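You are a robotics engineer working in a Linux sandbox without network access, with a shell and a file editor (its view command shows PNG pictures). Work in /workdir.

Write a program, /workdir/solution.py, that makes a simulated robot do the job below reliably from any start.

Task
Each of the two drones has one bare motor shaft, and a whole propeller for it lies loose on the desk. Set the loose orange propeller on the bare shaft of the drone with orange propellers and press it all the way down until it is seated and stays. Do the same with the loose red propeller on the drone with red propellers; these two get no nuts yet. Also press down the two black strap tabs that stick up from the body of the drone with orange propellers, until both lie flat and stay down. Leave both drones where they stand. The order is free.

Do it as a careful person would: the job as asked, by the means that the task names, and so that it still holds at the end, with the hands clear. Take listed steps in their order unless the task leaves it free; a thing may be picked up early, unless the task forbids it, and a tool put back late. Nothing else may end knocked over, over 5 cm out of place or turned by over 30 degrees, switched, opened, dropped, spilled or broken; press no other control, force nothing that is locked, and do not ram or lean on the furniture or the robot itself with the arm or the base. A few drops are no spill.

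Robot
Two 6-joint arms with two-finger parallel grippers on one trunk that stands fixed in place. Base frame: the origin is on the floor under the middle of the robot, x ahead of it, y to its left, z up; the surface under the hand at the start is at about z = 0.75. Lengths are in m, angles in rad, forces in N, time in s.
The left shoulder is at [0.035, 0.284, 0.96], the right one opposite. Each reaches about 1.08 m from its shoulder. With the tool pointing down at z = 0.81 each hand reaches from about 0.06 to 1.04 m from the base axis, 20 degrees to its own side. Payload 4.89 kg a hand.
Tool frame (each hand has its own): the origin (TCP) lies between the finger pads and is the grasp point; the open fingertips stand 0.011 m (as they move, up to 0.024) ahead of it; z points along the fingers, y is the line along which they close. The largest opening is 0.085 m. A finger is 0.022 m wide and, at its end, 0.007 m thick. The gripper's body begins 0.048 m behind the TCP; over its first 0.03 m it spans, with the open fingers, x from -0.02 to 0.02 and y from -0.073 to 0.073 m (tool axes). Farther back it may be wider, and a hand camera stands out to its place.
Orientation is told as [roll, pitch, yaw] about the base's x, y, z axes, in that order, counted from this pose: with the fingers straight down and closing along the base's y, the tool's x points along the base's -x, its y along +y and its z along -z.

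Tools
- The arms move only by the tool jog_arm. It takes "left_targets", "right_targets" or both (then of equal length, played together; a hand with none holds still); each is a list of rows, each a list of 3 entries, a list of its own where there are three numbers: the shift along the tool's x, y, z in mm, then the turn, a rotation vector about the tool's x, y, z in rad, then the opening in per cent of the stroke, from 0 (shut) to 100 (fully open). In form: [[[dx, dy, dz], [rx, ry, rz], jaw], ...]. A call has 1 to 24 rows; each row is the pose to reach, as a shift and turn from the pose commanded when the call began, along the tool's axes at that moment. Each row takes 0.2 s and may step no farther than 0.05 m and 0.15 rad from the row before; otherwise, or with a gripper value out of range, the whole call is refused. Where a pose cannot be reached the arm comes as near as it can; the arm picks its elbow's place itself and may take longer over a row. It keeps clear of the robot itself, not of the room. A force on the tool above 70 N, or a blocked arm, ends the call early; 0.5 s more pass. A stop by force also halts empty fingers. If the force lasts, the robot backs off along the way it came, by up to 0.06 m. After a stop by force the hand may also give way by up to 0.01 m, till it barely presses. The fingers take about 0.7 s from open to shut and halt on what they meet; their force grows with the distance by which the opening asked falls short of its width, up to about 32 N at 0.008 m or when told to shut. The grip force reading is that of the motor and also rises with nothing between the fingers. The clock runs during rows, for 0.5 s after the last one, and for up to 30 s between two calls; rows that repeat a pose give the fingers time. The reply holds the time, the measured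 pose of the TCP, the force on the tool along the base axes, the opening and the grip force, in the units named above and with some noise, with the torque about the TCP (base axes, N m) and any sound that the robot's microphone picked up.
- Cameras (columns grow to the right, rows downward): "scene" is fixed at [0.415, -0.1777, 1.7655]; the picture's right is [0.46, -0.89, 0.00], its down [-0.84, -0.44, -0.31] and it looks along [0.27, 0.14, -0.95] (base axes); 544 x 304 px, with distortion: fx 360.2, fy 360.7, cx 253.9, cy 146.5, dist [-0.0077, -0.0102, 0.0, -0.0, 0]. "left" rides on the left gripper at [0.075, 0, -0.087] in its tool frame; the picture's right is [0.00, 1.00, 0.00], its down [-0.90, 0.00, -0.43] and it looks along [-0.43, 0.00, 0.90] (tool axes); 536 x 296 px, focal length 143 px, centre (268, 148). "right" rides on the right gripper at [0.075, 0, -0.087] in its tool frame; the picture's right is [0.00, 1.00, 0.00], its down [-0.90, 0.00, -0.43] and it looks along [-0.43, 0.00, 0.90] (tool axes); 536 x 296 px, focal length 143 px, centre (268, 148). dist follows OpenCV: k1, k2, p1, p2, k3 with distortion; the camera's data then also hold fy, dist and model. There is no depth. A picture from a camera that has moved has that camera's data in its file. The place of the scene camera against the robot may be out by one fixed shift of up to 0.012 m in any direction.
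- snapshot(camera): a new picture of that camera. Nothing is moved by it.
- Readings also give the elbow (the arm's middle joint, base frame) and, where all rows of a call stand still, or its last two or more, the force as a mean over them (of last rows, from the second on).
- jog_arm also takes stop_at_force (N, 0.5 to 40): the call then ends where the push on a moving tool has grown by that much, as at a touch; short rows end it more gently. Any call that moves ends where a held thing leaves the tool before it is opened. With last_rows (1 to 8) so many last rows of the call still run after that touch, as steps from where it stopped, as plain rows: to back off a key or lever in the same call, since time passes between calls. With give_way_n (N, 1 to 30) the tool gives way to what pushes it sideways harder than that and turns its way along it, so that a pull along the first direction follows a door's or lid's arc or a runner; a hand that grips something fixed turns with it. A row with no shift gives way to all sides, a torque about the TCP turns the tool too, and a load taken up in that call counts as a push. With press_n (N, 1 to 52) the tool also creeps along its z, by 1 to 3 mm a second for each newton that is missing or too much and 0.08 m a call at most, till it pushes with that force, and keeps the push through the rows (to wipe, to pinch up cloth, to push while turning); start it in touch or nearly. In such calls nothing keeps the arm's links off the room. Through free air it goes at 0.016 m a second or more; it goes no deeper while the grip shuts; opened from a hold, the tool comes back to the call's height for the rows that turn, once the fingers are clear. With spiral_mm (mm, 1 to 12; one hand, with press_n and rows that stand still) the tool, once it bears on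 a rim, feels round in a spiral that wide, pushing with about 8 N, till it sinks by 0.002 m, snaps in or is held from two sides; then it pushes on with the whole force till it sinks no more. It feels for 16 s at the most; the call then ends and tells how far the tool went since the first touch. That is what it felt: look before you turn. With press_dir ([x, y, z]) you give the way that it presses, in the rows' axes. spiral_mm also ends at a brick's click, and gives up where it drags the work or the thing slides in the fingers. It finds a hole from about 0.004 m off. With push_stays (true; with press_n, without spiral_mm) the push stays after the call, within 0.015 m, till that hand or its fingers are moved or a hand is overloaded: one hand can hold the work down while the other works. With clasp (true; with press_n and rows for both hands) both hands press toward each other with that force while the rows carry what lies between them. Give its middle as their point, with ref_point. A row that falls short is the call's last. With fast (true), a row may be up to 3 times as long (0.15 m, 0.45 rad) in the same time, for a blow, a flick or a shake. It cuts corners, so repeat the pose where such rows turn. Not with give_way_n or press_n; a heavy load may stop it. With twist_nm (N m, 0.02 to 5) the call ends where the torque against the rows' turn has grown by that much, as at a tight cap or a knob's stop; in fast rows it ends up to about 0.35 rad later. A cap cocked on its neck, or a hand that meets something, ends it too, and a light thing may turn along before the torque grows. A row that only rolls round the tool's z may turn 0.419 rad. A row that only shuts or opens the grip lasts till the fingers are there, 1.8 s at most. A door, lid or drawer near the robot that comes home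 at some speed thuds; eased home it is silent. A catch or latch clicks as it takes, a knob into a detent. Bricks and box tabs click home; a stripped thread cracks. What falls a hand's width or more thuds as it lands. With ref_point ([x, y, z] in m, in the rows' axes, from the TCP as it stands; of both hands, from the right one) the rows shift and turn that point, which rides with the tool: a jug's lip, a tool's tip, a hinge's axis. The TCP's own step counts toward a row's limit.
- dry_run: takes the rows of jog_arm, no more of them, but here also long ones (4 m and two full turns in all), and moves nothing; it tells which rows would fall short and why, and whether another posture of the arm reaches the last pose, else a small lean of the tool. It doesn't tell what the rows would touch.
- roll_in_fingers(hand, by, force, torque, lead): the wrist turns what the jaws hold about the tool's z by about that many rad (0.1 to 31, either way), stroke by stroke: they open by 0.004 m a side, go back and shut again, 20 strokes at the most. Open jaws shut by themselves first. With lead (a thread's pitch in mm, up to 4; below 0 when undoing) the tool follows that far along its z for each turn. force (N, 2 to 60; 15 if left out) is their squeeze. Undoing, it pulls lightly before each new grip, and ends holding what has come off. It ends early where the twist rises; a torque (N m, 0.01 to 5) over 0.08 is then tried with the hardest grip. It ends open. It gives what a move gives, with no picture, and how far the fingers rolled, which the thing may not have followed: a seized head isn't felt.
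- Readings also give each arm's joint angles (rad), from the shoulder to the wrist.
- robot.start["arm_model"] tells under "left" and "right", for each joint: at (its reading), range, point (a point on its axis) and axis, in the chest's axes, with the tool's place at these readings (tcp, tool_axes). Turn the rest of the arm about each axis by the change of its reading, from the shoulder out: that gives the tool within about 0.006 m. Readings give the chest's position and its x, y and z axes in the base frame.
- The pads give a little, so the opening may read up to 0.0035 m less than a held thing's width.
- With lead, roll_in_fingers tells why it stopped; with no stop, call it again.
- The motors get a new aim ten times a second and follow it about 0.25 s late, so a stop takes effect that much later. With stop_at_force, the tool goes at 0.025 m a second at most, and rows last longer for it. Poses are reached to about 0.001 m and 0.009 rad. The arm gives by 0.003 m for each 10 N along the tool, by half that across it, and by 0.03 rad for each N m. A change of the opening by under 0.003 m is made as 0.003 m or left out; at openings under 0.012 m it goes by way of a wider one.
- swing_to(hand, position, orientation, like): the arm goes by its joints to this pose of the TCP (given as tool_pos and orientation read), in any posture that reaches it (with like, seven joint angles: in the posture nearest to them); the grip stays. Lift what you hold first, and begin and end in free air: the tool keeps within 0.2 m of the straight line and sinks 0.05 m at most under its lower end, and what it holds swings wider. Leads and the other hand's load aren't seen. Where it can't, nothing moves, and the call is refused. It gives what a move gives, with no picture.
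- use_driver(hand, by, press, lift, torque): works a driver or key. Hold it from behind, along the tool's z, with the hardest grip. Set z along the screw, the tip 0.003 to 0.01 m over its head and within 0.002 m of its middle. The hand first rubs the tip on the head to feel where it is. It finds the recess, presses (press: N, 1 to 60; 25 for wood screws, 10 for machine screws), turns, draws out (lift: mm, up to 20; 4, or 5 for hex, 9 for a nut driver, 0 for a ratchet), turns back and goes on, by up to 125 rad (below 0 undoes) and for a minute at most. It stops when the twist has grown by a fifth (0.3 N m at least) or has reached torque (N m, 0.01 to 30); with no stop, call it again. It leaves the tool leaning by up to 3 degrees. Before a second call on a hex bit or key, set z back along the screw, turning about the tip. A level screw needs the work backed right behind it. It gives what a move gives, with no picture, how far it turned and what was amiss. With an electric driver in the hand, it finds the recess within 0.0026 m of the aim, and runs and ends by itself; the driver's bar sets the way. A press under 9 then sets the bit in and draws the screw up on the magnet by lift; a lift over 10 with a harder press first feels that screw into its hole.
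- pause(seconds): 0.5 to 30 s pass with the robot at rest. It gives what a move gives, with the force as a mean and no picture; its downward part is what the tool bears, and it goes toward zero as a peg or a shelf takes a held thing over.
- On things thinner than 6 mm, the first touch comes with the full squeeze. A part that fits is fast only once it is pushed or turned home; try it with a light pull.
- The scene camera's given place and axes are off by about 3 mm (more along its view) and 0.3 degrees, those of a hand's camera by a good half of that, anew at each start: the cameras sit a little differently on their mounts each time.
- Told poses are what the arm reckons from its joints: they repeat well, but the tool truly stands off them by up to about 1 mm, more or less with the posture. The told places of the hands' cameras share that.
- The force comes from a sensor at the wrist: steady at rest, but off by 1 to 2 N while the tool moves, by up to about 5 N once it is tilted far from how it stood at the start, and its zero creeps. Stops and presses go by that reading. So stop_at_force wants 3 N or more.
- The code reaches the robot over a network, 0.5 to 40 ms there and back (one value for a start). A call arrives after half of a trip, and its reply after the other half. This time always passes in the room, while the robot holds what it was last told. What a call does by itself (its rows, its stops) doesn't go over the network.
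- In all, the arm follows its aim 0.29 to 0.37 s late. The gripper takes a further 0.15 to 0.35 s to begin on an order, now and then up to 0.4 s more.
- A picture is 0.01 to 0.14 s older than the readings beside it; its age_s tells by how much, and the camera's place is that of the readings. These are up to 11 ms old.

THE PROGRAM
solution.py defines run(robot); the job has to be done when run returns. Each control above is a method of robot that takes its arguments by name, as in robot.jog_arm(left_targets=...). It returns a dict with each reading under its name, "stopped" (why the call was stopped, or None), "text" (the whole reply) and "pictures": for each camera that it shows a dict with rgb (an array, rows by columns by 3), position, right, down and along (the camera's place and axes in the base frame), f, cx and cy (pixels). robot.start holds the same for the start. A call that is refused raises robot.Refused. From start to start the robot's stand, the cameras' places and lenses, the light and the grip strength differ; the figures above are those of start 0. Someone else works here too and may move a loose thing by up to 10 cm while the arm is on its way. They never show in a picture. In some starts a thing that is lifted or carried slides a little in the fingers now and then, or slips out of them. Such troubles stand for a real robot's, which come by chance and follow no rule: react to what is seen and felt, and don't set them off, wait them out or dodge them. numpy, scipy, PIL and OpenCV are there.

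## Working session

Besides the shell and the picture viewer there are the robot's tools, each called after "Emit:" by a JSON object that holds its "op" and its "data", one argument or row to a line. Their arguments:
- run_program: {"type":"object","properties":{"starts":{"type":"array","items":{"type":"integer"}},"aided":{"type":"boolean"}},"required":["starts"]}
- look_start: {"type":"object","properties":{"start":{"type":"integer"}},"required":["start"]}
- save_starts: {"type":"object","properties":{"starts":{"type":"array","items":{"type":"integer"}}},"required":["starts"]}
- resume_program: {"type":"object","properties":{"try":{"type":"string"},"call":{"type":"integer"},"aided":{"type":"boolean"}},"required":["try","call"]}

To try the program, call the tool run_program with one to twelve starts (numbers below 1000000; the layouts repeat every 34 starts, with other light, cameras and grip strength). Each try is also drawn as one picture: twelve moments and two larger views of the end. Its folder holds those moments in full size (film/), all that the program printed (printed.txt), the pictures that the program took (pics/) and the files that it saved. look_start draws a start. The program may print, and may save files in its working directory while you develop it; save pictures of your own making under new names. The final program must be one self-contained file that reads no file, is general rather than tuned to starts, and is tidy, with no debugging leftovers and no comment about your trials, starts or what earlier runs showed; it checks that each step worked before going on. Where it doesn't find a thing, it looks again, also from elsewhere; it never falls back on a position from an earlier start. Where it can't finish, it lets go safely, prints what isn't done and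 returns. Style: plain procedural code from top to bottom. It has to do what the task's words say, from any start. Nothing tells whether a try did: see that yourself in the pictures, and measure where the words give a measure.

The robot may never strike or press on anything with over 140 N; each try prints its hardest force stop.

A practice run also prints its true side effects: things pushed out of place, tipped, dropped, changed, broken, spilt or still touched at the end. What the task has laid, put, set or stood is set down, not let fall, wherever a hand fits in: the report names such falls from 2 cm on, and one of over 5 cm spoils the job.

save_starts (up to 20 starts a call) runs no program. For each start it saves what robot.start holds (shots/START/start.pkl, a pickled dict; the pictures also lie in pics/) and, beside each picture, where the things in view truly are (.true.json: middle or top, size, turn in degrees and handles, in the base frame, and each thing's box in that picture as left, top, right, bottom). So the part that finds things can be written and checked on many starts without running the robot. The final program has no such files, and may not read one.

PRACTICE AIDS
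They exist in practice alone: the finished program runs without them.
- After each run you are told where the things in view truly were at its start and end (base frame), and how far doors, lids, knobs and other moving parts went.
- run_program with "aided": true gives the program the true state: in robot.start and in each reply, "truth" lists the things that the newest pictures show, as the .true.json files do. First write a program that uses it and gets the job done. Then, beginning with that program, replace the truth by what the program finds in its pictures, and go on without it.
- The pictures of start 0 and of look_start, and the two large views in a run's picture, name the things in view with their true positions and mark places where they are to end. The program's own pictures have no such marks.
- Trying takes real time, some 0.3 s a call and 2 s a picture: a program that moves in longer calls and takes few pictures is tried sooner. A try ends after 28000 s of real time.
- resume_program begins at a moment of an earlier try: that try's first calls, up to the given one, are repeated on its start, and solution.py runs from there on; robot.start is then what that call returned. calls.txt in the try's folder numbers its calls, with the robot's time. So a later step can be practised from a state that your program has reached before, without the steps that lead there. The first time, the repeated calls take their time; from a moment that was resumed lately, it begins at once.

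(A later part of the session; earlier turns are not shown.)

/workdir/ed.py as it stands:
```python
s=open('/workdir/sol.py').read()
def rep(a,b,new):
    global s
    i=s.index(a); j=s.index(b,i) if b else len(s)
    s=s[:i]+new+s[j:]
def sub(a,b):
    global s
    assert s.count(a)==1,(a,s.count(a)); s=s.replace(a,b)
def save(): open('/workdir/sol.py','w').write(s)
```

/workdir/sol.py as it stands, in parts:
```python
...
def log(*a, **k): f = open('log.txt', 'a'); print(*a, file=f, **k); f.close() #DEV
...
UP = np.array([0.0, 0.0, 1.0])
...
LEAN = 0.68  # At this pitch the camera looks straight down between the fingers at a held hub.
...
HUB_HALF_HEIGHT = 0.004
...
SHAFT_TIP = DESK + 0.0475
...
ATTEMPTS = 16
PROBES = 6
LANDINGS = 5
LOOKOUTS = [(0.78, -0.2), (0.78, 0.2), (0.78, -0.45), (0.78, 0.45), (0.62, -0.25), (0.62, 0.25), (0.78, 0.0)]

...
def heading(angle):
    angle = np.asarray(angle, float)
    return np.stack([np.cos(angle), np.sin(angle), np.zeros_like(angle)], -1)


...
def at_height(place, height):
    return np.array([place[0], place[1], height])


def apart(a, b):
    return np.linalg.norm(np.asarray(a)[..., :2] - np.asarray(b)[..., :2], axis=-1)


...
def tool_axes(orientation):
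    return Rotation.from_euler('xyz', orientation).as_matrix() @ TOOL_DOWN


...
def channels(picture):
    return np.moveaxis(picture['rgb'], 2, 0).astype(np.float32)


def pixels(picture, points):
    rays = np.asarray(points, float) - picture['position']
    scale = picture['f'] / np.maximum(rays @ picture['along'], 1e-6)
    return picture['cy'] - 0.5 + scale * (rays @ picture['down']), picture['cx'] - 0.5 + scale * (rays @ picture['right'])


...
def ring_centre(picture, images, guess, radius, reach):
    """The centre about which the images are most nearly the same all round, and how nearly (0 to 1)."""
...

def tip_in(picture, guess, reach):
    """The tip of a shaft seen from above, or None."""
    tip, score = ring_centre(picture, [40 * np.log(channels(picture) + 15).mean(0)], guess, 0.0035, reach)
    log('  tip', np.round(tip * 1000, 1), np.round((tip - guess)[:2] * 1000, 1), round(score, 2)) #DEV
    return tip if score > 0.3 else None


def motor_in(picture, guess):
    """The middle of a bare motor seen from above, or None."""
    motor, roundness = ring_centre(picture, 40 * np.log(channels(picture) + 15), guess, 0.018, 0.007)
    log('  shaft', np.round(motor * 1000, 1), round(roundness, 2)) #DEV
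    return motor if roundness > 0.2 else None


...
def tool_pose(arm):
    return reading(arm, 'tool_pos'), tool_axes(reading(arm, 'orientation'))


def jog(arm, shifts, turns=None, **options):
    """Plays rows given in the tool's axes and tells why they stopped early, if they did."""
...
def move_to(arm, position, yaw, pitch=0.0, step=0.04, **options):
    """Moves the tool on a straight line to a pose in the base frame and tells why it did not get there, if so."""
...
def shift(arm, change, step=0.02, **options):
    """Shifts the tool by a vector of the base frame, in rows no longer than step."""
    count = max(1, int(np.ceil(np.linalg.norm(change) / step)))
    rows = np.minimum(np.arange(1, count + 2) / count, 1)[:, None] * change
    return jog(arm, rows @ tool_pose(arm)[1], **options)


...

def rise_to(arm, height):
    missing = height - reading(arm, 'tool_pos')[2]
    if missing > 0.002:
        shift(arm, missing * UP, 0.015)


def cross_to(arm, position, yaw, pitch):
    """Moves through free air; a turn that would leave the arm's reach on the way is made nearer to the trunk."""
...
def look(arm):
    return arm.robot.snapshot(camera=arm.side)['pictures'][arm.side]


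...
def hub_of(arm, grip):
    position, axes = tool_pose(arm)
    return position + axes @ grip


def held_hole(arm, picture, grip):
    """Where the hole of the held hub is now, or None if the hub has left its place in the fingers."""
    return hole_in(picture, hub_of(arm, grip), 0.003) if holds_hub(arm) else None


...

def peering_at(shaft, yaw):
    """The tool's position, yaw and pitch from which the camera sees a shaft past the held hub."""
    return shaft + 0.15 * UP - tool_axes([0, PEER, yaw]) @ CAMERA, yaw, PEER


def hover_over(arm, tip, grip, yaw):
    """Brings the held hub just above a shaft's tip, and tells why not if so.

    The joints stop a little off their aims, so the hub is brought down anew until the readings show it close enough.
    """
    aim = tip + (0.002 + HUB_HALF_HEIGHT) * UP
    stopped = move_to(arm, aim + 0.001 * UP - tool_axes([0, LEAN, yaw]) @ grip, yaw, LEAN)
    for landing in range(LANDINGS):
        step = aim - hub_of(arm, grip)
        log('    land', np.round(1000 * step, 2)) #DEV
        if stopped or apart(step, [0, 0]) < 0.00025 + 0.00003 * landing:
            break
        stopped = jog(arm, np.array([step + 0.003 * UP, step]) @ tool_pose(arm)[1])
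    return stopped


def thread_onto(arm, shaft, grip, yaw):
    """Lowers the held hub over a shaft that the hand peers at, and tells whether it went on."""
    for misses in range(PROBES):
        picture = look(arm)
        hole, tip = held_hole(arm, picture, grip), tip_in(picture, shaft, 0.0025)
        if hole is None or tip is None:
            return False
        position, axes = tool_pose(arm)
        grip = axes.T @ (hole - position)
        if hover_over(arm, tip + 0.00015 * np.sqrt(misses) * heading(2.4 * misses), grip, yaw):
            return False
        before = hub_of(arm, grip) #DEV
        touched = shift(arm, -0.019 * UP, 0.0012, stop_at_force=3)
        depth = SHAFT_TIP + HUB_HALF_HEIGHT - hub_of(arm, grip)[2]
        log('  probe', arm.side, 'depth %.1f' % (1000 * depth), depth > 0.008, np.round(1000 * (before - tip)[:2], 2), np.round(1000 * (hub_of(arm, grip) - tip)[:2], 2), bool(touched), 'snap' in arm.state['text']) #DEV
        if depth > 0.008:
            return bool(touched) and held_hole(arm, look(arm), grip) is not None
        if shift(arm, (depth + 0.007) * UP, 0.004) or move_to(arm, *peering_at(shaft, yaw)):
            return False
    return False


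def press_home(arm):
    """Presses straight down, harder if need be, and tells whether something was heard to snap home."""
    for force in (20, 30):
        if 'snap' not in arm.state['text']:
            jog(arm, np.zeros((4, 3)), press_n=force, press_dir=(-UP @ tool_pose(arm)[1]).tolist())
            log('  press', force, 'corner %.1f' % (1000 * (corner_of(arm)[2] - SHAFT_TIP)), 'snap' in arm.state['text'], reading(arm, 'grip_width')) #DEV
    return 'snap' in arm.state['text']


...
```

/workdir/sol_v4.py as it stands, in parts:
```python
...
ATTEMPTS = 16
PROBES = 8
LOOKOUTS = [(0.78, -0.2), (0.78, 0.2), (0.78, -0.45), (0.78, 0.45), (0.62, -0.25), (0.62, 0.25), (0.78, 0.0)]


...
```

Emit:
{"op": "run_program", "data": {
  "starts": [36,23,35],
  "aided": true
}}

```text
start 36: the program ran to its end; ended at 306 s after 220 calls; force stops 0; side effects: none; picture: runs/056_start36/film.png
truly, at the start (base frame, m): amber drone nose port motor middle [0.745, -0.205, 0.776], turned to -0.0 degrees (shut 0.0, open 360.0); red drone nose starboard motor middle [0.765, 0.209, 0.776], turned to 0.0 degrees (shut 0.0, open 360.0); amber drone nose strap tab middle [0.839, -0.075, 0.808], turned to 70.0 degrees (shut 0.0, open 70.0); amber drone tail strap tab middle [0.864, -0.201, 0.817], turned to 70.0 degrees (shut 0.0, open 70.0); amber nose port propeller middle [0.75, -0.396, 0.757], turned -90.0 degrees; red nose port propeller middle [0.74, 0.019, 0.786], turned -89.0 degrees; red drone nose port motor middle [0.736, 0.031, 0.775], turned to 0.3 degrees (shut 0.0, open 360.0); red drone nose strap tab middle [0.827, 0.147, 0.796], turned to -0.0 degrees (shut 0.0, open 70.0); red drone nose battery strap middle [0.822, 0.122, 0.79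], slid to -0.0 (shut -0.003, open 0.003); amber nose starboard propeller middle [0.777, -0.012, 0.788], turned -90.0 degrees; red-propeller drone middle [0.817, 0.109, 0.777], turned -99.0 degrees; amber drone nose battery strap middle [0.831, -0.13, 0.797], slid to -0.0 (shut -0.003, open 0.003); amber-propeller drone middle [0.825, -0.126, 0.777], turned -99.0 degrees; amber tail port propeller middle [0.868, -0.221, 0.788], turned -90.0 degrees; red drone tail strap tab middle [0.857, 0.065, 0.797], turned to -0.0 degrees (shut 0.0, open 70.0); red drone tail battery strap middle [0.861, 0.09, 0.792], slid to -0.0 (shut -0.003, open 0.003)
truly, at the end (base frame, m): amber drone nose port motor middle [0.745, -0.205, 0.776], turned to 17.5 degrees (shut 0.0, open 360.0); red drone nose starboard motor middle [0.766, 0.21, 0.776], turned to -5.9 degrees (shut 0.0, open 360.0); amber drone nose strap tab middle [0.84, -0.075, 0.808], turned to 70.0 degrees (shut 0.0, open 70.0); amber drone tail strap tab middle [0.864, -0.201, 0.817], turned to 70.0 degrees (shut 0.0, open 70.0); red nose starboard propeller middle [0.765, 0.198, 0.786], turned -59.0 degrees; red drone nose strap tab middle [0.826, 0.147, 0.796], turned to -0.0 degrees (shut 0.0, open 70.0); red drone nose battery strap middle [0.822, 0.122, 0.79], slid to -0.0 (shut -0.003, open 0.003); red-propeller drone middle [0.816, 0.109, 0.777], turned -100.0 degrees; red tail starboard propeller middle [0.895, 0.198, 0.786], turned -91.0 degrees; tied strap bundle middle [0.88, 0.247, 0.77], turned -88.0 degrees; red drone tail starboard motor middle [0.898, 0.185, 0.776], turned to -0.3 degrees (shut 0.0, open 360.0); red drone tail battery strap middle [0.86, 0.089, 0.792], slid to 0.0 (shut -0.003,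 open 0.003); red drone tail strap tab middle [0.856, 0.064, 0.797], turned to -0.0 degrees (shut 0.0, open 70.0); red drone power socket middle [0.914, 0.097, 0.807], turned to 8.0 degrees (shut -15.0, open 45.0); red drone power wires middle [0.903, 0.092, 0.788], turned to -0.1 degrees (shut -10.0, open 10.0); propeller nut middle [0.733, 0.032, 0.793], turned -90.0 degrees
truly, parts that move: amber drone nose port motor turns from 0 (shut) to 360 (open) degrees: -0 at the start, -1.6 to 19.2 on the way, 17.5 at the end; red drone nose starboard motor turns from 0 (shut) to 360 (open) degrees: 0 at the start, -8 to 0 on the way, -5.9 at the end; amber drone nose strap tab turns from 0 (shut) to 70 (open) degrees: 70 at the start, 70 to 70 on the way, 70 at the end; amber drone tail strap tab turns from 0 (shut) to 70 (open) degrees: 70 at the start, 70 to 70 on the way, 70 at the end; red drone nose port motor turns from 0 (shut) to 360 (open) degrees: 0.3 at the start, 0.3 to 0.3 on the way, 0.3 at the end; red drone nose strap tab turns from 0 (shut) to 70 (open) degrees: -0 at the start, -0 to -0 on the way, -0 at the end; red drone nose battery strap slides from -3 (shut) to 3 (open) mm: -0 at the start, -0 to -0 on the way, -0 at the end; amber drone nose battery strap slides from -3 (shut) to 3 (open) mm: -0 at the start, -0 to -0 on the way, -0 at the end

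start 23: the program ran to its end; ended at 320 s after 246 calls; force stops 0; side effects: none; picture: runs/056_start23/film.png
truly, at the start (base frame, m): amber drone nose port motor middle [0.745, -0.205, 0.776], turned to -0.0 degrees (shut 0.0, open 360.0); red drone nose starboard motor middle [0.765, 0.209, 0.776], turned to 0.0 degrees (shut 0.0, open 360.0); amber drone nose strap tab middle [0.839, -0.075, 0.808], turned to 70.0 degrees (shut 0.0, open 70.0); amber drone tail strap tab middle [0.864, -0.201, 0.817], turned to 70.0 degrees (shut 0.0, open 70.0); red drone nose strap tab middle [0.827, 0.147, 0.796], turned to -0.0 degrees (shut 0.0, open 70.0); red drone nose battery strap middle [0.822, 0.122, 0.79], slid to -0.0 (shut -0.003, open 0.003); red nose port propeller middle [0.74, 0.019, 0.786], turned -89.0 degrees; red-propeller drone middle [0.817, 0.109, 0.777], turned -99.0 degrees; red drone nose port motor middle [0.736, 0.031, 0.775], turned to 0.3 degrees (shut 0.0, open 360.0); amber nose port propeller middle [0.75, -0.396, 0.757], turned -90.0 degrees; red drone tail battery strap middle [0.861, 0.09, 0.792], slid to -0.0 (shut -0.003, open 0.003); red drone tail strap tab middle [0.857, 0.065, 0.797], turned to -0.0 degrees (shut 0.0, open 70.0); red tail starboard propeller middle [0.894, 0.199, 0.786], turned -90.0 degrees; red drone tail starboard motor middle [0.897, 0.187, 0.776], turned to -0.3 degrees (shut 0.0, open 360.0); tied strap bundle middle [0.881, 0.246, 0.77], turned -88.0 degrees; amber nose starboard propeller middle [0.777, -0.012, 0.788], turned -90.0 degrees
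truly, at the end (base frame, m): amber drone nose port motor middle [0.745, -0.207, 0.774], turned to 10.8 degrees (shut 0.0, open 360.0); red drone nose starboard motor middle [0.766, 0.21, 0.776], turned to 7.8 degrees (shut 0.0, open 360.0); amber drone nose strap tab middle [0.836, -0.074, 0.809], turned to 70.0 degrees (shut 0.0, open 70.0); amber drone tail strap tab middle [0.863, -0.2, 0.819], turned to 70.0 degrees (shut 0.0, open 70.0); red nose starboard propeller middle [0.765, 0.368, 0.754], turned -90.0 degrees; tied strap bundle middle [0.881, 0.247, 0.77], turned -88.0 degrees; yellow battery plug middle [0.949, 0.424, 0.754], turned -180.0 degrees; yellow battery red lead middle [0.951, 0.499, 0.762]; red tail starboard propeller middle [0.895, 0.198, 0.786], turned -91.0 degrees; red drone nose strap tab middle [0.827, 0.147, 0.796], turned to -0.0 degrees (shut 0.0, open 70.0); red drone tail starboard motor middle [0.898, 0.186, 0.776], turned to -0.1 degrees (shut 0.0, open 360.0); neck strap middle [0.98, 0.26, 0.763], its own corners [[0.99, 0.388, 0.751], [0.92, 0.301, 0.753], [0.92, 0.301, 0.774], [0.992, 0.389, 0.772]], 36% lying open; red drone nose battery strap middle [0.822, 0.122, 0.79], slid to -0.0 (shut -0.003, open 0.003); red-propeller drone middle [0.816, 0.109, 0.777], turned -100.0 degrees; blue battery plug middle [1.039, 0.424, 0.754], turned -180.0 degrees; second speaker middle [1.078, 0.3, 0.837], turned -86.0 degrees
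truly, parts that move: amber drone nose port motor turns from 0 (shut) to 360 (open) degrees: -0 at the start, -0 to 12.4 on the way, 10.8 at the end; red drone nose starboard motor turns from 0 (shut) to 360 (open) degrees: 0 at the start, 0 to 7.8 on the way, 7.8 at the end; amber drone nose strap tab turns from 0 (shut) to 70 (open) degrees: 70 at the start, 70 to 70 on the way, 70 at the end; amber drone tail strap tab turns from 0 (shut) to 70 (open) degrees: 70 at the start, 70 to 70 on the way, 70 at the end; red drone nose strap tab turns from 0 (shut) to 70 (open) degrees: -0 at the start, -0 to -0 on the way, -0 at the end; red drone nose battery strap slides from -3 (shut) to 3 (open) mm: -0 at the start, -0 to -0 on the way, -0 at the end; red drone nose port motor turns from 0 (shut) to 360 (open) degrees: 0.3 at the start, 0.3 to 0.3 on the way, 0.3 at the end; red drone tail battery strap slides from -3 (shut) to 3 (open) mm: -0 at the start, -0 to -0 on the way, -0 at the end

start 35: the program ran to its end; ended at 94 s after 59 calls; force stops 0; side effects: none; picture: runs/056_start35/film.png
truly, at the start (base frame, m): amber drone nose port motor middle [0.695, -0.155, 0.776], turned to -0.0 degrees (shut 0.0, open 360.0); red drone nose starboard motor middle [0.715, 0.259, 0.776], turned to 0.0 degrees (shut 0.0, open 360.0); amber drone nose strap tab middle [0.789, -0.025, 0.808], turned to 70.0 degrees (shut 0.0, open 70.0); amber drone tail strap tab middle [0.814, -0.151, 0.817], turned to 70.0 degrees (shut 0.0, open 70.0); red drone nose strap tab middle [0.777, 0.197, 0.796], turned to -0.0 degrees (shut 0.0, open 70.0); red drone nose battery strap middle [0.772, 0.172, 0.79], slid to -0.0 (shut -0.003, open 0.003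); red-propeller drone middle [0.767, 0.159, 0.777], turned -99.0 degrees; red drone tail battery strap middle [0.812, 0.14, 0.792], slid to -0.0 (shut -0.003, open 0.003); red tail starboard propeller middle [0.845, 0.249, 0.786], turned -90.0 degrees; red drone tail strap tab middle [0.807, 0.115, 0.797], turned to -0.0 degrees (shut 0.0, open 70.0); red nose port propeller middle [0.69, 0.069, 0.786], turned -89.0 degrees; red drone tail starboard motor middle [0.847, 0.237, 0.776], turned to -0.3 degrees (shut 0.0, open 360.0); red drone power socket middle [0.865, 0.149, 0.807], turned to 8.0 degrees (shut -15.0, open 45.0); tied strap bundle middle [0.831, 0.297, 0.77], turned -88.0 degrees; red drone nose port motor middle [0.686, 0.081, 0.775], turned to 0.3 degrees (shut 0.0, open 360.0); red drone power wires middle [0.854, 0.143, 0.788], turned to -0.0 degrees (shut -10.0, open 10.0)
truly, at the end (base frame, m): amber drone nose port motor middle [0.695, -0.155, 0.776], turned to -0.0 degrees (shut 0.0, open 360.0); red drone nose starboard motor middle [0.715, 0.259, 0.776], turned to 0.0 degrees (shut 0.0, open 360.0); amber drone nose strap tab middle [0.789, -0.025, 0.808], turned to 70.0 degrees (shut 0.0, open 70.0); amber drone tail strap tab middle [0.814, -0.151, 0.817], turned to 70.0 degrees (shut 0.0, open 70.0); red drone nose strap tab middle [0.777, 0.197, 0.796], turned to -0.0 degrees (shut 0.0, open 70.0); red nose starboard propeller middle [0.735, 0.277, 0.768], turned -52.0 degrees; red drone nose battery strap middle [0.772, 0.172, 0.79], slid to -0.0 (shut -0.003, open 0.003); propeller nut middle [0.847, 0.237, 0.794], turned -90.0 degrees; red-propeller drone middle [0.767, 0.159, 0.777], turned -99.0 degrees; red tail starboard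 propeller middle [0.845, 0.249, 0.786], turned -90.0 degrees; tied strap bundle middle [0.831, 0.297, 0.77], turned -88.0 degrees; red drone tail starboard motor middle [0.847, 0.237, 0.776], turned to -0.3 degrees (shut 0.0, open 360.0); red drone tail battery strap middle [0.812, 0.14, 0.792], slid to 0.0 (shut -0.003, open 0.003); red drone tail strap tab middle [0.807, 0.115, 0.797], turned to -0.0 degrees (shut 0.0, open 70.0); red drone power socket middle [0.865, 0.149, 0.807], turned to 8.0 degrees (shut -15.0, open 45.0); red drone power wires middle [0.854, 0.143, 0.788], turned to -0.0 degrees (shut -10.0, open 10.0)
truly, parts that move: amber drone nose port motor turns from 0 (shut) to 360 (open) degrees: -0 at the start, -0 to -0 on the way, -0 at the end; red drone nose starboard motor turns from 0 (shut) to 360 (open) degrees: 0 at the start, 0 to 0 on the way, 0 at the end; amber drone nose strap tab turns from 0 (shut) to 70 (open) degrees: 70 at the start, 70 to 70 on the way, 70 at the end; amber drone tail strap tab turns from 0 (shut) to 70 (open) degrees: 70 at the start, 70 to 70 on the way, 70 at the end; red drone nose strap tab turns from 0 (shut) to 70 (open) degrees: -0 at the start, -0 to -0 on the way, -0 at the end; red drone nose battery strap slides from -3 (shut) to 3 (open) mm: -0 at the start, -0 to -0 on the way, -0 at the end; red drone tail battery strap slides from -3 (shut) to 3 (open) mm: -0 at the start, -0 to -0 on the way, 0 at the end; red drone tail strap tab turns from 0 (shut) to 70 (open) degrees: -0 at the start, -0 to -0 on the way, -0 at the end
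```

```bash
cd /workdir && for d in runs/056_start*; do echo == $d; grep -E "^P|STOP|press " $d/log.txt | sed -e 's/ \+/ /g' -e 's/^P //' | cut -c1-90; done; grep -h "  tip" runs/056_start*/log.txt | awk '{print $NF}' | sort -n | head -5 | tr '\n' ' '
```

```text
== runs/056_start23
right 9.7 1 [-1.06 -0.55] [-0.78 -0.46] t 6.6 0 0
right 9.6 1 [-0.6 -0.19] [-0.39 0.28] t 6.5 0 0
right 2.3 0 [-0.71 -0.01] [-0.7 -0.47] t 6.5 1 0
right 2.1 0 [0.49 0.21] [0.82 0.35] t 6.5 1 0
right 2.4 0 [-0.25 -0.22] [0.08 0.41] t 5.5 1 0
right 7.8 0 [0.07 0.1 ] [-0.19 -0.09] t 1.3 0 0
right 2.3 0 [0. 0.09] [0.26 0.32] t 2.4 1 0
right 2.4 0 [-0.33 0.06] [-0.08 0.27] t 4.5 1 0
right 2.1 0 [ 0.81 -1.09] [ 0.55 -0.77] t 6.5 1 0
right 2.4 0 [-0.07 0.14] [0.46 0.04] t 1.3 1 0
right 15.6 1 [0.04 0.09] [0.27 0.14] t 1.3 0 0
 press 20 corner -16.0 True 0.0136
left 1.4 0 [ 0.24 -0.11] [ 0.68 -0.18] t 4.5 1 0
left 1.6 0 [ 0.14 -0.06] [ 0.39 -0.23] t 1.2 1 0
left 1.4 0 [ 0.24 -0.03] [ 0.24 -0.05] t 6.5 1 0
left 1.3 0 [-0.13 -0.13] [-0.04 -0.11] t 1.3 1 0
left 8.7 1 [-0.08 -0.11] [-0.13 0.03] t 1.3 0 0
left 1.4 0 [0.5 0.12] [0.69 0.23] t 6.6 1 0
left 9.9 1 [-0.09 -0.04] [-0.14 0.24] t 5.5 0 0
left 1.4 0 [-0.01 -0.69] [-0.27 -0.38] t 6.6 1 0
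left 9.7 1 [-0.09 0.07] [-0.51 -0. ] t 3.4 0 0
left 1.4 0 [-0.84 -0.42] [-1.04 -0.52] t 6.5 1 0
left 1.5 0 [ 0.1 -0.07] [0.15 0.02] t 3.4 1 0
left 1.5 0 [ 0.38 -0.08] [-0.21 -0.39] t 6.5 1 0
== runs/056_start35
 STOP stopped in row 4 (right hand): the held thing left the tool; the commanded pose is n
 STOP stopped in row 3 (left hand): the held thing left the tool; the commanded pose is no
== runs/056_start36
right 8.6 1 [ 0.12 -0.12] [-0.16 -0.22] t 1.3 0 0
right 9.3 1 [0.09 0.21] [-0.27 0.22] t 6.6 0 0
right 9.3 1 [-0.14 0.01] [-0.14 0.87] t 2.4 0 0
right 9.4 1 [ 0.29 -0.19] [ 0.22 -0.35] t 6.6 0 0
right 2.2 0 [ 0.35 -0.02] [ 0.76 -0.31] t 6.6 1 0
right 1.9 0 [ 0.22 -0.01] [0.47 0.18] t 2.4 1 0
right 9.7 1 [-0.14 0.15] [-0.33 0.4 ] t 4.5 0 0
right 8.2 1 [0.14 0.18] [-0.05 0.07] t 1.3 0 0
right 9.1 1 [-0.18 -0.21] [-0.18 -0.21] t 4.5 0 0
right 8.8 1 [-0.09 0.06] [-0.17 -0.16] t 1.3 0 0
right 2.3 0 [-0.05 0.02] [-0.17 -0.15] t 2.3 1 0
right 2.5 0 [0.36 0.58] [-0.05 0.01] t 6.6 1 0
left 9.6 1 [-0.01 0.3 ] [-0.03 0.44] t 3.4 0 0
left 9.6 1 [-0.03 0.06] [-0.27 0.23] t 4.4 0 0
left 4.9 0 [ 0.03 -0.21] [ 0.17 -0.19] t 2.4 1 0
left 4.9 0 [-0.09 -0.09] [-0.24 0.11] t 1.3 1 0
left 8.7 1 [-0.16 0.14] [-0.37 0.53] t 1.3 0 0
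left 8.7 1 [-0.03 0.06] [-0.29 0.24] t 1.3 0 0
left 10.2 1 [ 0.03 -0.06] [0.06 0.66] t 2.4 0 0
left 10.0 1 [0.13 0.04] [-0.33 0.25] t 2.3 0 0
left 8.8 1 [-0.26 0.17] [-0.34 0.23] t 6.6 0 0
left 5.0 0 [ 0.08 -0.34] [ 0.32 -0.02] t 6.6 1 0
left 15.9 1 [ 0.13 -0.08] [ 0.17 -0. ] t 1.3 0 1
0.66 0.66 0.66 0.71 0.73 
```

```bash
cd /workdir && grep -v -E "colour|tab|candid" runs/056_start35/log.txt | cut -c1-200; cut -c1-150 runs/056_start35/calls.txt | sed -n 22,34p; grep -E "held|STOP" runs/050_start35/log.txt; grep -B3 STOP runs/050_start3[13]/log.txt runs/045_start24/log.txt | cut -c1-210
```

```text
  drone [ 0.7747 -0.0757 -0.1745] [0.02 0.99 0.97 0.94]
  drone [ 0.7708  0.1603 -0.1558] [0.86 0.29 0.76 0.94]
  drone [ 0.7744 -0.0756 -0.1745] [0.08 0.98 0.97 0.94]
  propeller orange [ 0.7   -0.332  0.756  0.     0.     0.496]
  shaft [ 694.1 -153.5  797.5] 0.39
  hole [ 700.3 -328.9  756. ] [0.7 2.7] 0.37 0.88
  hole [ 700.2 -328.9  757.7] [-0.1 -0. ] 0.34 0.86
  floor 0.7537152400032777
  held [0.1 1.7] 0.0136 19.6
  STOP stopped in row 4 (right hand): the held thing left the tool; the commanded pose is now the measured one [ 0.7054 -0.3341  0.8372] 0.0112
  tip [ 694.7 -154.1  797.5] [ 0.5 -0.6] 0.9
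  drone [ 0.7709  0.1594 -0.1558] [0.87 0.26 0.76 0.94]
  propeller red [0.721 0.431 0.756 0.    0.    0.819]
  shaft [716.8 259.8 797.5] 0.75
  hole [721.7 431.2 756. ] [1.2 0.7] 0.38 0.89
  floor 0.7497412969901514
  held [3.8 1.9] 0.0136 19.5
  tip [717.3 260.4 797.5] [0.6 0.6] 0.92
  STOP stopped in row 3 (left hand): the held thing left the tool; the commanded pose is now the measured one [0.7191 0.2622 0.8286] 0.0112
    land [-0.07 -0.61 -1.54]
22 36.1 s snapshot
23 38.9 s jog_arm
24 38.9 s snapshot
25 41.2 s jog_arm
26 43.4 s jog_arm
27 44.7 s jog_arm
28 44.7 s snapshot
29 46.1 s jog_arm
30 48.0 s jog_arm
31 49.0 s jog_arm
32 49.0 s snapshot
33 51.1 s jog_arm
34 52.9 s jog_arm
  held [-0.2  1.5] 0.0136 19.9
  held [3.9 2.2] 0.0136 19.0
  held [3.  1.8] 0.0136 19.9
runs/050_start31/log.txt-  shaft [765.6 209.6 797.5] [0.1 0.3] 0.68 0.87
runs/050_start31/log.txt-  floor 0.7502412969901514
runs/050_start31/log.txt-  held [1.4 1.6] 0.0137 18.9
runs/050_start31/log.txt:  STOP stopped in row 7 (left hand): the held thing left the tool; the commanded pose is now the measured one [0.7707 0.2116 0.836 ] 0.0196
--
runs/050_start33/log.txt-  hole [ 699.9 -379.9  757.2] [ 0.2 -0.1] 0.32 0.84
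runs/050_start33/log.txt-  floor 0.7532280913299101
runs/050_start33/log.txt-  held [1.2 1.5] 0.0136 17.8
runs/050_start33/log.txt:  STOP stopped in row 3 (right hand): the held thing left the tool; the commanded pose is now the measured one [ 0.7019 -0.295   0.8361] 0.0113
--
runs/045_start24/log.txt-    hand [180.42 265.94] 0.0136    bore [ 0.53 -0.42] 0.16 z 5.0
runs/045_start24/log.txt-    hand [180.43 266.  ] 0.0136    bore [-0.6   0.27] 0.41 z 3.0
runs/045_start24/log.txt-  probe right depth 0.3 False
runs/045_start24/log.txt:  STOP stopped in row 5 (right hand): the held thing left the tool; the commanded pose is now the measured one [ 0.6973 -0.2095  0.8321] 0.0104
--
runs/045_start24/log.txt-  hole [ 685.6 -380.3  757.1] [0.1 0.4] 0.38 0.87
runs/045_start24/log.txt-  floor 0.7531024917382246
runs/045_start24/log.txt-  held [2.5 2. ] 0.0136 16.5
runs/045_start24/log.txt:  STOP stopped in row 1 (right hand): the held thing left the tool; the commanded pose is now the measured one [ 0.6925 -0.355   0.836 ] 0.0112
```

```bash
cd /workdir && python - <<'E'
import glob,re,numpy as np
np.set_printoptions(precision=2,suppress=True,linewidth=200)
seqs=[]
for d in sorted(glob.glob('runs/056_start*')):
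    cur=[]
    for l in open(d+'/log.txt'):
        if l.startswith('    land'): cur.append(np.array(re.findall(r'-?\d+\.\d*',l),float)[:2])
        if l.startswith('P '):
            side=l.split()[1]; place=np.array([0.745,-0.205+0.284]) if side=='right' else np.array([0.765,0.209-0.284])
            a=np.arctan2(*(np.array([0.745,-0.205])+0.16*np.array([np.cos(-.95),np.sin(-.95)])-[0.06,-0.42])[::-1]) if side=='right' else np.arctan2(*(np.array([0.765,0.209])+0.16*np.array([np.cos(.6),np.sin(.6)])-[0.06,0.42])[::-1])
            R=np.array([[np.cos(a),np.sin(a)],[-np.sin(a),np.cos(a)]])
            seqs.append((side,np.array(cur)@R.T)); cur=[]
for side,s in seqs:
    if len(s)>=4: print(side[0],'rad',s[:,0],'tan',s[:,1])
print('first rms',np.sqrt(np.mean([s[0]**2 for _,s in seqs],0)), 'mean', np.mean([s[0] for _,s in seqs],0))
A=np.array([s[i] for _,s in seqs for i in range(len(s)-1)]); B=np.array([s[i+1] for _,s in seqs for i in range(len(s)-1)])
for i in range(2): print('slope',np.polyfit(A[:,i],B[:,i],1),'rms before/after',A[:,i].std(),B[:,i].std())
E
```

```text
r rad [-0.14 -0.13 -0.11 -0.11 -0.5 ] tan [-0.66  0.35 -0.36 -0.36  0.69]
r rad [ 1.27  0.04 -0.56  0.27 -0.6 ] tan [-0.3  -0.59  0.66 -0.31  0.99]
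r rad [-0.28 -0.56  0.74 -0.35 -0.35] tan [ 0.05 -0.72  0.14  0.26  0.26]
r rad [ 0.28  0.31 -0.49  0.3   0.27] tan [-0.53  0.67 -0.47  0.57 -0.63]
r rad [ 0.41  0.26 -0.04  0.12  0.31] tan [-1.02  0.93 -0.57  0.54 -0.1 ]
r rad [0.36 0.09 0.19 0.11] tan [-0.75  0.48  0.47 -0.32]
r rad [ 0.62 -0.55 -0.46  0.65 -0.6 ] tan [-0.64  0.35  0.24  0.22 -1.05]
l rad [-0.37  0.65 -0.35 -0.25] tan [-0.23 -0.05 -0.09 -0.08]
l rad [ 0.41  0.29 -0.66  0.54 -0.37] tan [-0.39  0.73 -0.42 -0.35 -0.28]
l rad [-0.67 -0.23  0.62 -0.65  0.32] tan [ 0.22 -0.73  0.4   0.12  0.36]
l rad [-0.49  0.64 -0.54  0.33  0.04] tan [-0.01  0.08 -0.09  0.14  0.1 ]
l rad [ 0.54 -0.51  0.51 -0.23 -0.13] tan [ 0.55 -0.61  0.75 -0.47 -0.45]
l rad [-0.33  0.34 -0.31  0.46 -0.62] tan [-0.45  0.79 -0.32 -0.01 -0.26]
l rad [-0.45  0.85 -0.49  0.35 -0.27] tan [-0.27  0.07 -0.42  0.71 -0.59]
r rad [-0.43  0.34 -0.1  -0.36  0.62] tan [ 0.01  0.63 -0.63  0.17 -0.04]
r rad [-0.1  -0.08  0.33  0.33 -0.19] tan [-0.63 -0.66  0.31  0.31 -0.74]
r rad [-0.17  0.33  0.3   0.3  -0.14] tan [-0.67  0.   -0.23 -0.23  0.42]
r rad [ 1.23 -0.31 -0.31 -0.06] tan [-0.34  0.34  0.34 -0.19]
r rad [-0.54  0.4   0.39  0.28] tan [-0.17  0.13  0.03 -0.06]
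r rad [-0.08 -0.6   0.79 -0.65  0.59] tan [-0.32  0.73 -0.33  0.33 -0.31]
l rad [ 0.23  0.27 -0.33  0.06] tan [ 0.21  0.14 -0.55 -0.02]
l rad [-0.18  0.32  0.4  -0.32 -0.18] tan [ 0.36 -0.04  0.07 -0.54  0.59]
l rad [ 0.21 -0.67  0.78 -0.46  0.1 ] tan [-0.55  0.64 -0.97  0.57 -0.46]
first rms [0.39 0.46] mean [ 0.   -0.18]
slope [-0.46  0.04] rms before/after 0.4467840816043803 0.4055599265287677
slope [-0.48 -0.02] rms before/after 0.48570932589271554 0.44310184121299706
```

```bash
cd /workdir && python - <<'E'
from ed import *
sub("PROBES = 6\nLANDINGS = 5\n","PROBES = 8\nLANDINGS = 3\n")
sub("""    if missing > 0.002:
        shift(arm, missing * UP, 0.015)
""","""    return shift(arm, missing * UP, 0.015) if missing > 0.002 else None
""")
sub("""    rise_to(arm, height)
    return cross_to(arm, at_height(position, height), yaw, pitch) or move_to(arm, position, yaw, pitch)
""","""    return rise_to(arm, height) or cross_to(arm, at_height(position, height), yaw, pitch) or move_to(arm, position, yaw, pitch)
""")
rep("def hover_over(","def press_home(",'''def hover_over(arm, tip, grip, yaw):
    """Brings the held hub just above a shaft's tip and tells why it did not get there, if so."""
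    aim = tip + (0.002 + HUB_HALF_HEIGHT) * UP
    stopped = move_to(arm, aim + 0.001 * UP - tool_axes([0, LEAN, yaw]) @ grip, yaw, LEAN)
    for _ in range(LANDINGS):
        log('    land', np.round(1000 * (aim - hub_of(arm, grip)), 2)) #DEV
        if stopped or apart(aim, hub_of(arm, grip)) < 0.0003:
            break
        # The arm ignores very small steps, so the correction rides on a hop.
        step = 0.6 * (aim - hub_of(arm, grip))
        stopped = jog(arm, np.array([step + 0.003 * UP, step]) @ tool_pose(arm)[1])
    return stopped


def thread_onto(arm, shaft, grip, yaw):
    """Lowers the held hub over the shaft that the hand peers at, and tells whether it went on."""
    for misses in range(PROBES):
        picture = look(arm)
        hole, tip = held_hole(arm, picture, grip), tip_in(picture, shaft)
        if hole is None or tip is None:
            return False
        position, axes = tool_pose(arm)
        grip = axes.T @ (hole - position)
        # Each miss moves the aim farther along a spiral round the tip, in case the camera sits a little off.
        if hover_over(arm, tip + 0.00015 * (np.sqrt(misses) * heading(2.4 * misses) - heading(yaw)), grip, yaw):
            return False
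        before = hub_of(arm, grip) #DEV
        shift(arm, (hub_depth(arm, grip) - 0.011) * UP, 0.0012, stop_at_force=3)
        log('  probe', arm.side, 'depth %.1f' % (1000 * hub_depth(arm, grip)), hub_depth(arm, grip) > 0.008, np.round(1000 * np.array([heading(yaw), heading(yaw + np.pi / 2)]) @ (before - tip), 2), 'snap' in arm.state['text']) #DEV
        # A hub that misses rocks the drone, so it has to go deeper than that.
        if hub_depth(arm, grip) > 0.008:
            return held_hole(arm, look(arm), grip) is not None
        if shift(arm, (hub_depth(arm, grip) + 0.007) * UP, 0.004) or move_to(arm, *peering_at(shaft, yaw)):
            return False
    return False


''')
sub("def peering_at(",'''def hub_depth(arm, grip):
    """How far the held hub's underside is below the tip of a shaft."""
    return SHAFT_TIP + HUB_HALF_HEIGHT - hub_of(arm, grip)[2]


def peering_at(''')
sub("def tip_in(picture, guess, reach):","def tip_in(picture, guess):")
sub("guess, 0.0035, reach)","guess, 0.0035, 0.0025)")
sub("return tip if score > 0.3 else None","return tip if score > 0.25 else None")
save()
E
python - <<'E'
import json,glob,numpy as np,cv2,re
import sol; from sol import *
sol.log=lambda *a,**k:None
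def load(f):
    j=json.load(open(f[:-4]+'.json')); p={k:(np.array(v) if isinstance(v,list) else v) for k,v in j.items()}; p['rgb']=cv2.imread(f)[:,:,::-1]; return p
for n in ('080','090','099','109','118','127','137','146'):
    try: p=load(f'runs/050_start28/pics/{n}_left.png')
    except Exception as e: print(e); continue
    m=motor_in(p,np.array([0.7153,0.2096,SHAFT_TIP]))
    if m is None: continue
    t,s=ring_centre(p,[40*np.log(channels(p)+15).mean(0)],m,0.0035,0.0025)
    t2,s2=ring_centre(p,40*np.log(channels(p)+15),m,0.0035,0.0025)
    print(n,np.round(1000*(t-m)[:2],2),round(s,2),np.round(1000*(t2-m)[:2],2),round(s2,2))
import pickle
for d in sorted(glob.glob('runs/052_start*')):
    D=pickle.load(open(d+'/win.pkl','rb'))
    for side in('right','left'):
        o=[]
        for e in [e for e in D if e['side']==side and e['mode']=='swing']:
            t2,s2=ring_centre(e['wpic'],40*np.log(channels(e['wpic'])+15),e['shaft']+[0.0007,-0.0007,0],0.0035,0.0025)
            o.append('%.2f(%.2f)'%(1000*apart(t2,e['shaft']),s2))
        print(d[9:],side,*o)
E
```

```text
080 [-0.09  0.11] 0.5 [-0.09  0.13] 0.66
090 [0.07 0.13] 0.38 [0.07 0.13] 0.55
099 [-0.24 -0.09] 0.56 [-0.22 -0.11] 0.78
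109 [-0.18  0.09] 0.46 [-0.16  0.09] 0.63
118 [-0.4   0.02] 0.54 [-0.42  0.  ] 0.77
127 [-0.16  0.02] 0.49 [-0.16  0.02] 0.73
137 [-0.18  0.11] 0.46 [-0.16  0.11] 0.64
146 [-0.11  0.  ] 0.58 [-0.11  0.  ] 0.8
start23 right 0.02(0.87) 0.02(0.95) 0.02(0.73) 0.02(0.84) 0.02(0.88) 0.02(0.88)
start23 left 0.02(0.95) 0.02(0.97) 0.02(0.97) 0.02(0.95) 0.02(0.95) 0.02(0.98)
start27 right 0.02(0.87) 0.02(0.95) 0.04(0.68)
start27 left 0.02(0.93)
start36 right 0.02(0.96) 0.02(0.86) 0.02(0.95) 0.02(0.93) 0.02(0.88) 0.02(0.89)
start36 left 0.02(0.96) 0.02(0.96) 0.02(0.97) 0.02(0.94) 0.02(0.96) 0.02(0.88)
```

```bash
cd /workdir && python - <<'E'
from ed import *
sub("ring_centre(picture, [40 * np.log(channels(picture) + 15).mean(0)], guess, 0.0035, 0.0025)","ring_centre(picture, subdued(picture), guess, 0.0035, 0.0025)")
sub("ring_centre(picture, 40 * np.log(channels(picture) + 15), guess, 0.018, 0.007)","ring_centre(picture, subdued(picture), guess, 0.018, 0.007)")
sub("score > 0.25 else None","score > 0.3 else None")
sub("def pixels(",'''def subdued(picture):
    """The colour channels on a scale that keeps glints from outweighing the shade."""
    return 40 * np.log(channels(picture) + 15)


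def pixels(''')
save()
E
cp sol.py solution.py; cp sol.py sol_v5.py; cat > sm.sh <<'E'
#!/bin/bash
for d in runs/$1_start*; do echo "${d#runs/} $(grep -E '  probe|press |no hold|  propeller|STOP|by hub|blade |fingertips' $d/log.txt | awk '{ if ($1=="probe") printf "%s ", ($5=="True"?"HIT":"m" $4); else if ($1=="propeller") printf "[%s] ", $2; else if ($1=="press") printf "P%s%s ", $2, substr($5,1,1); else printf "<%s %s> ", $1,($1=="STOP"?$9:$2) }') | tip $(grep '  tip' $d/log.txt | awk '{print $NF}' | sort -n | head -1)"; done
E
chmod +x sm.sh; python -c "import solution"
```

```text
(no output)
```

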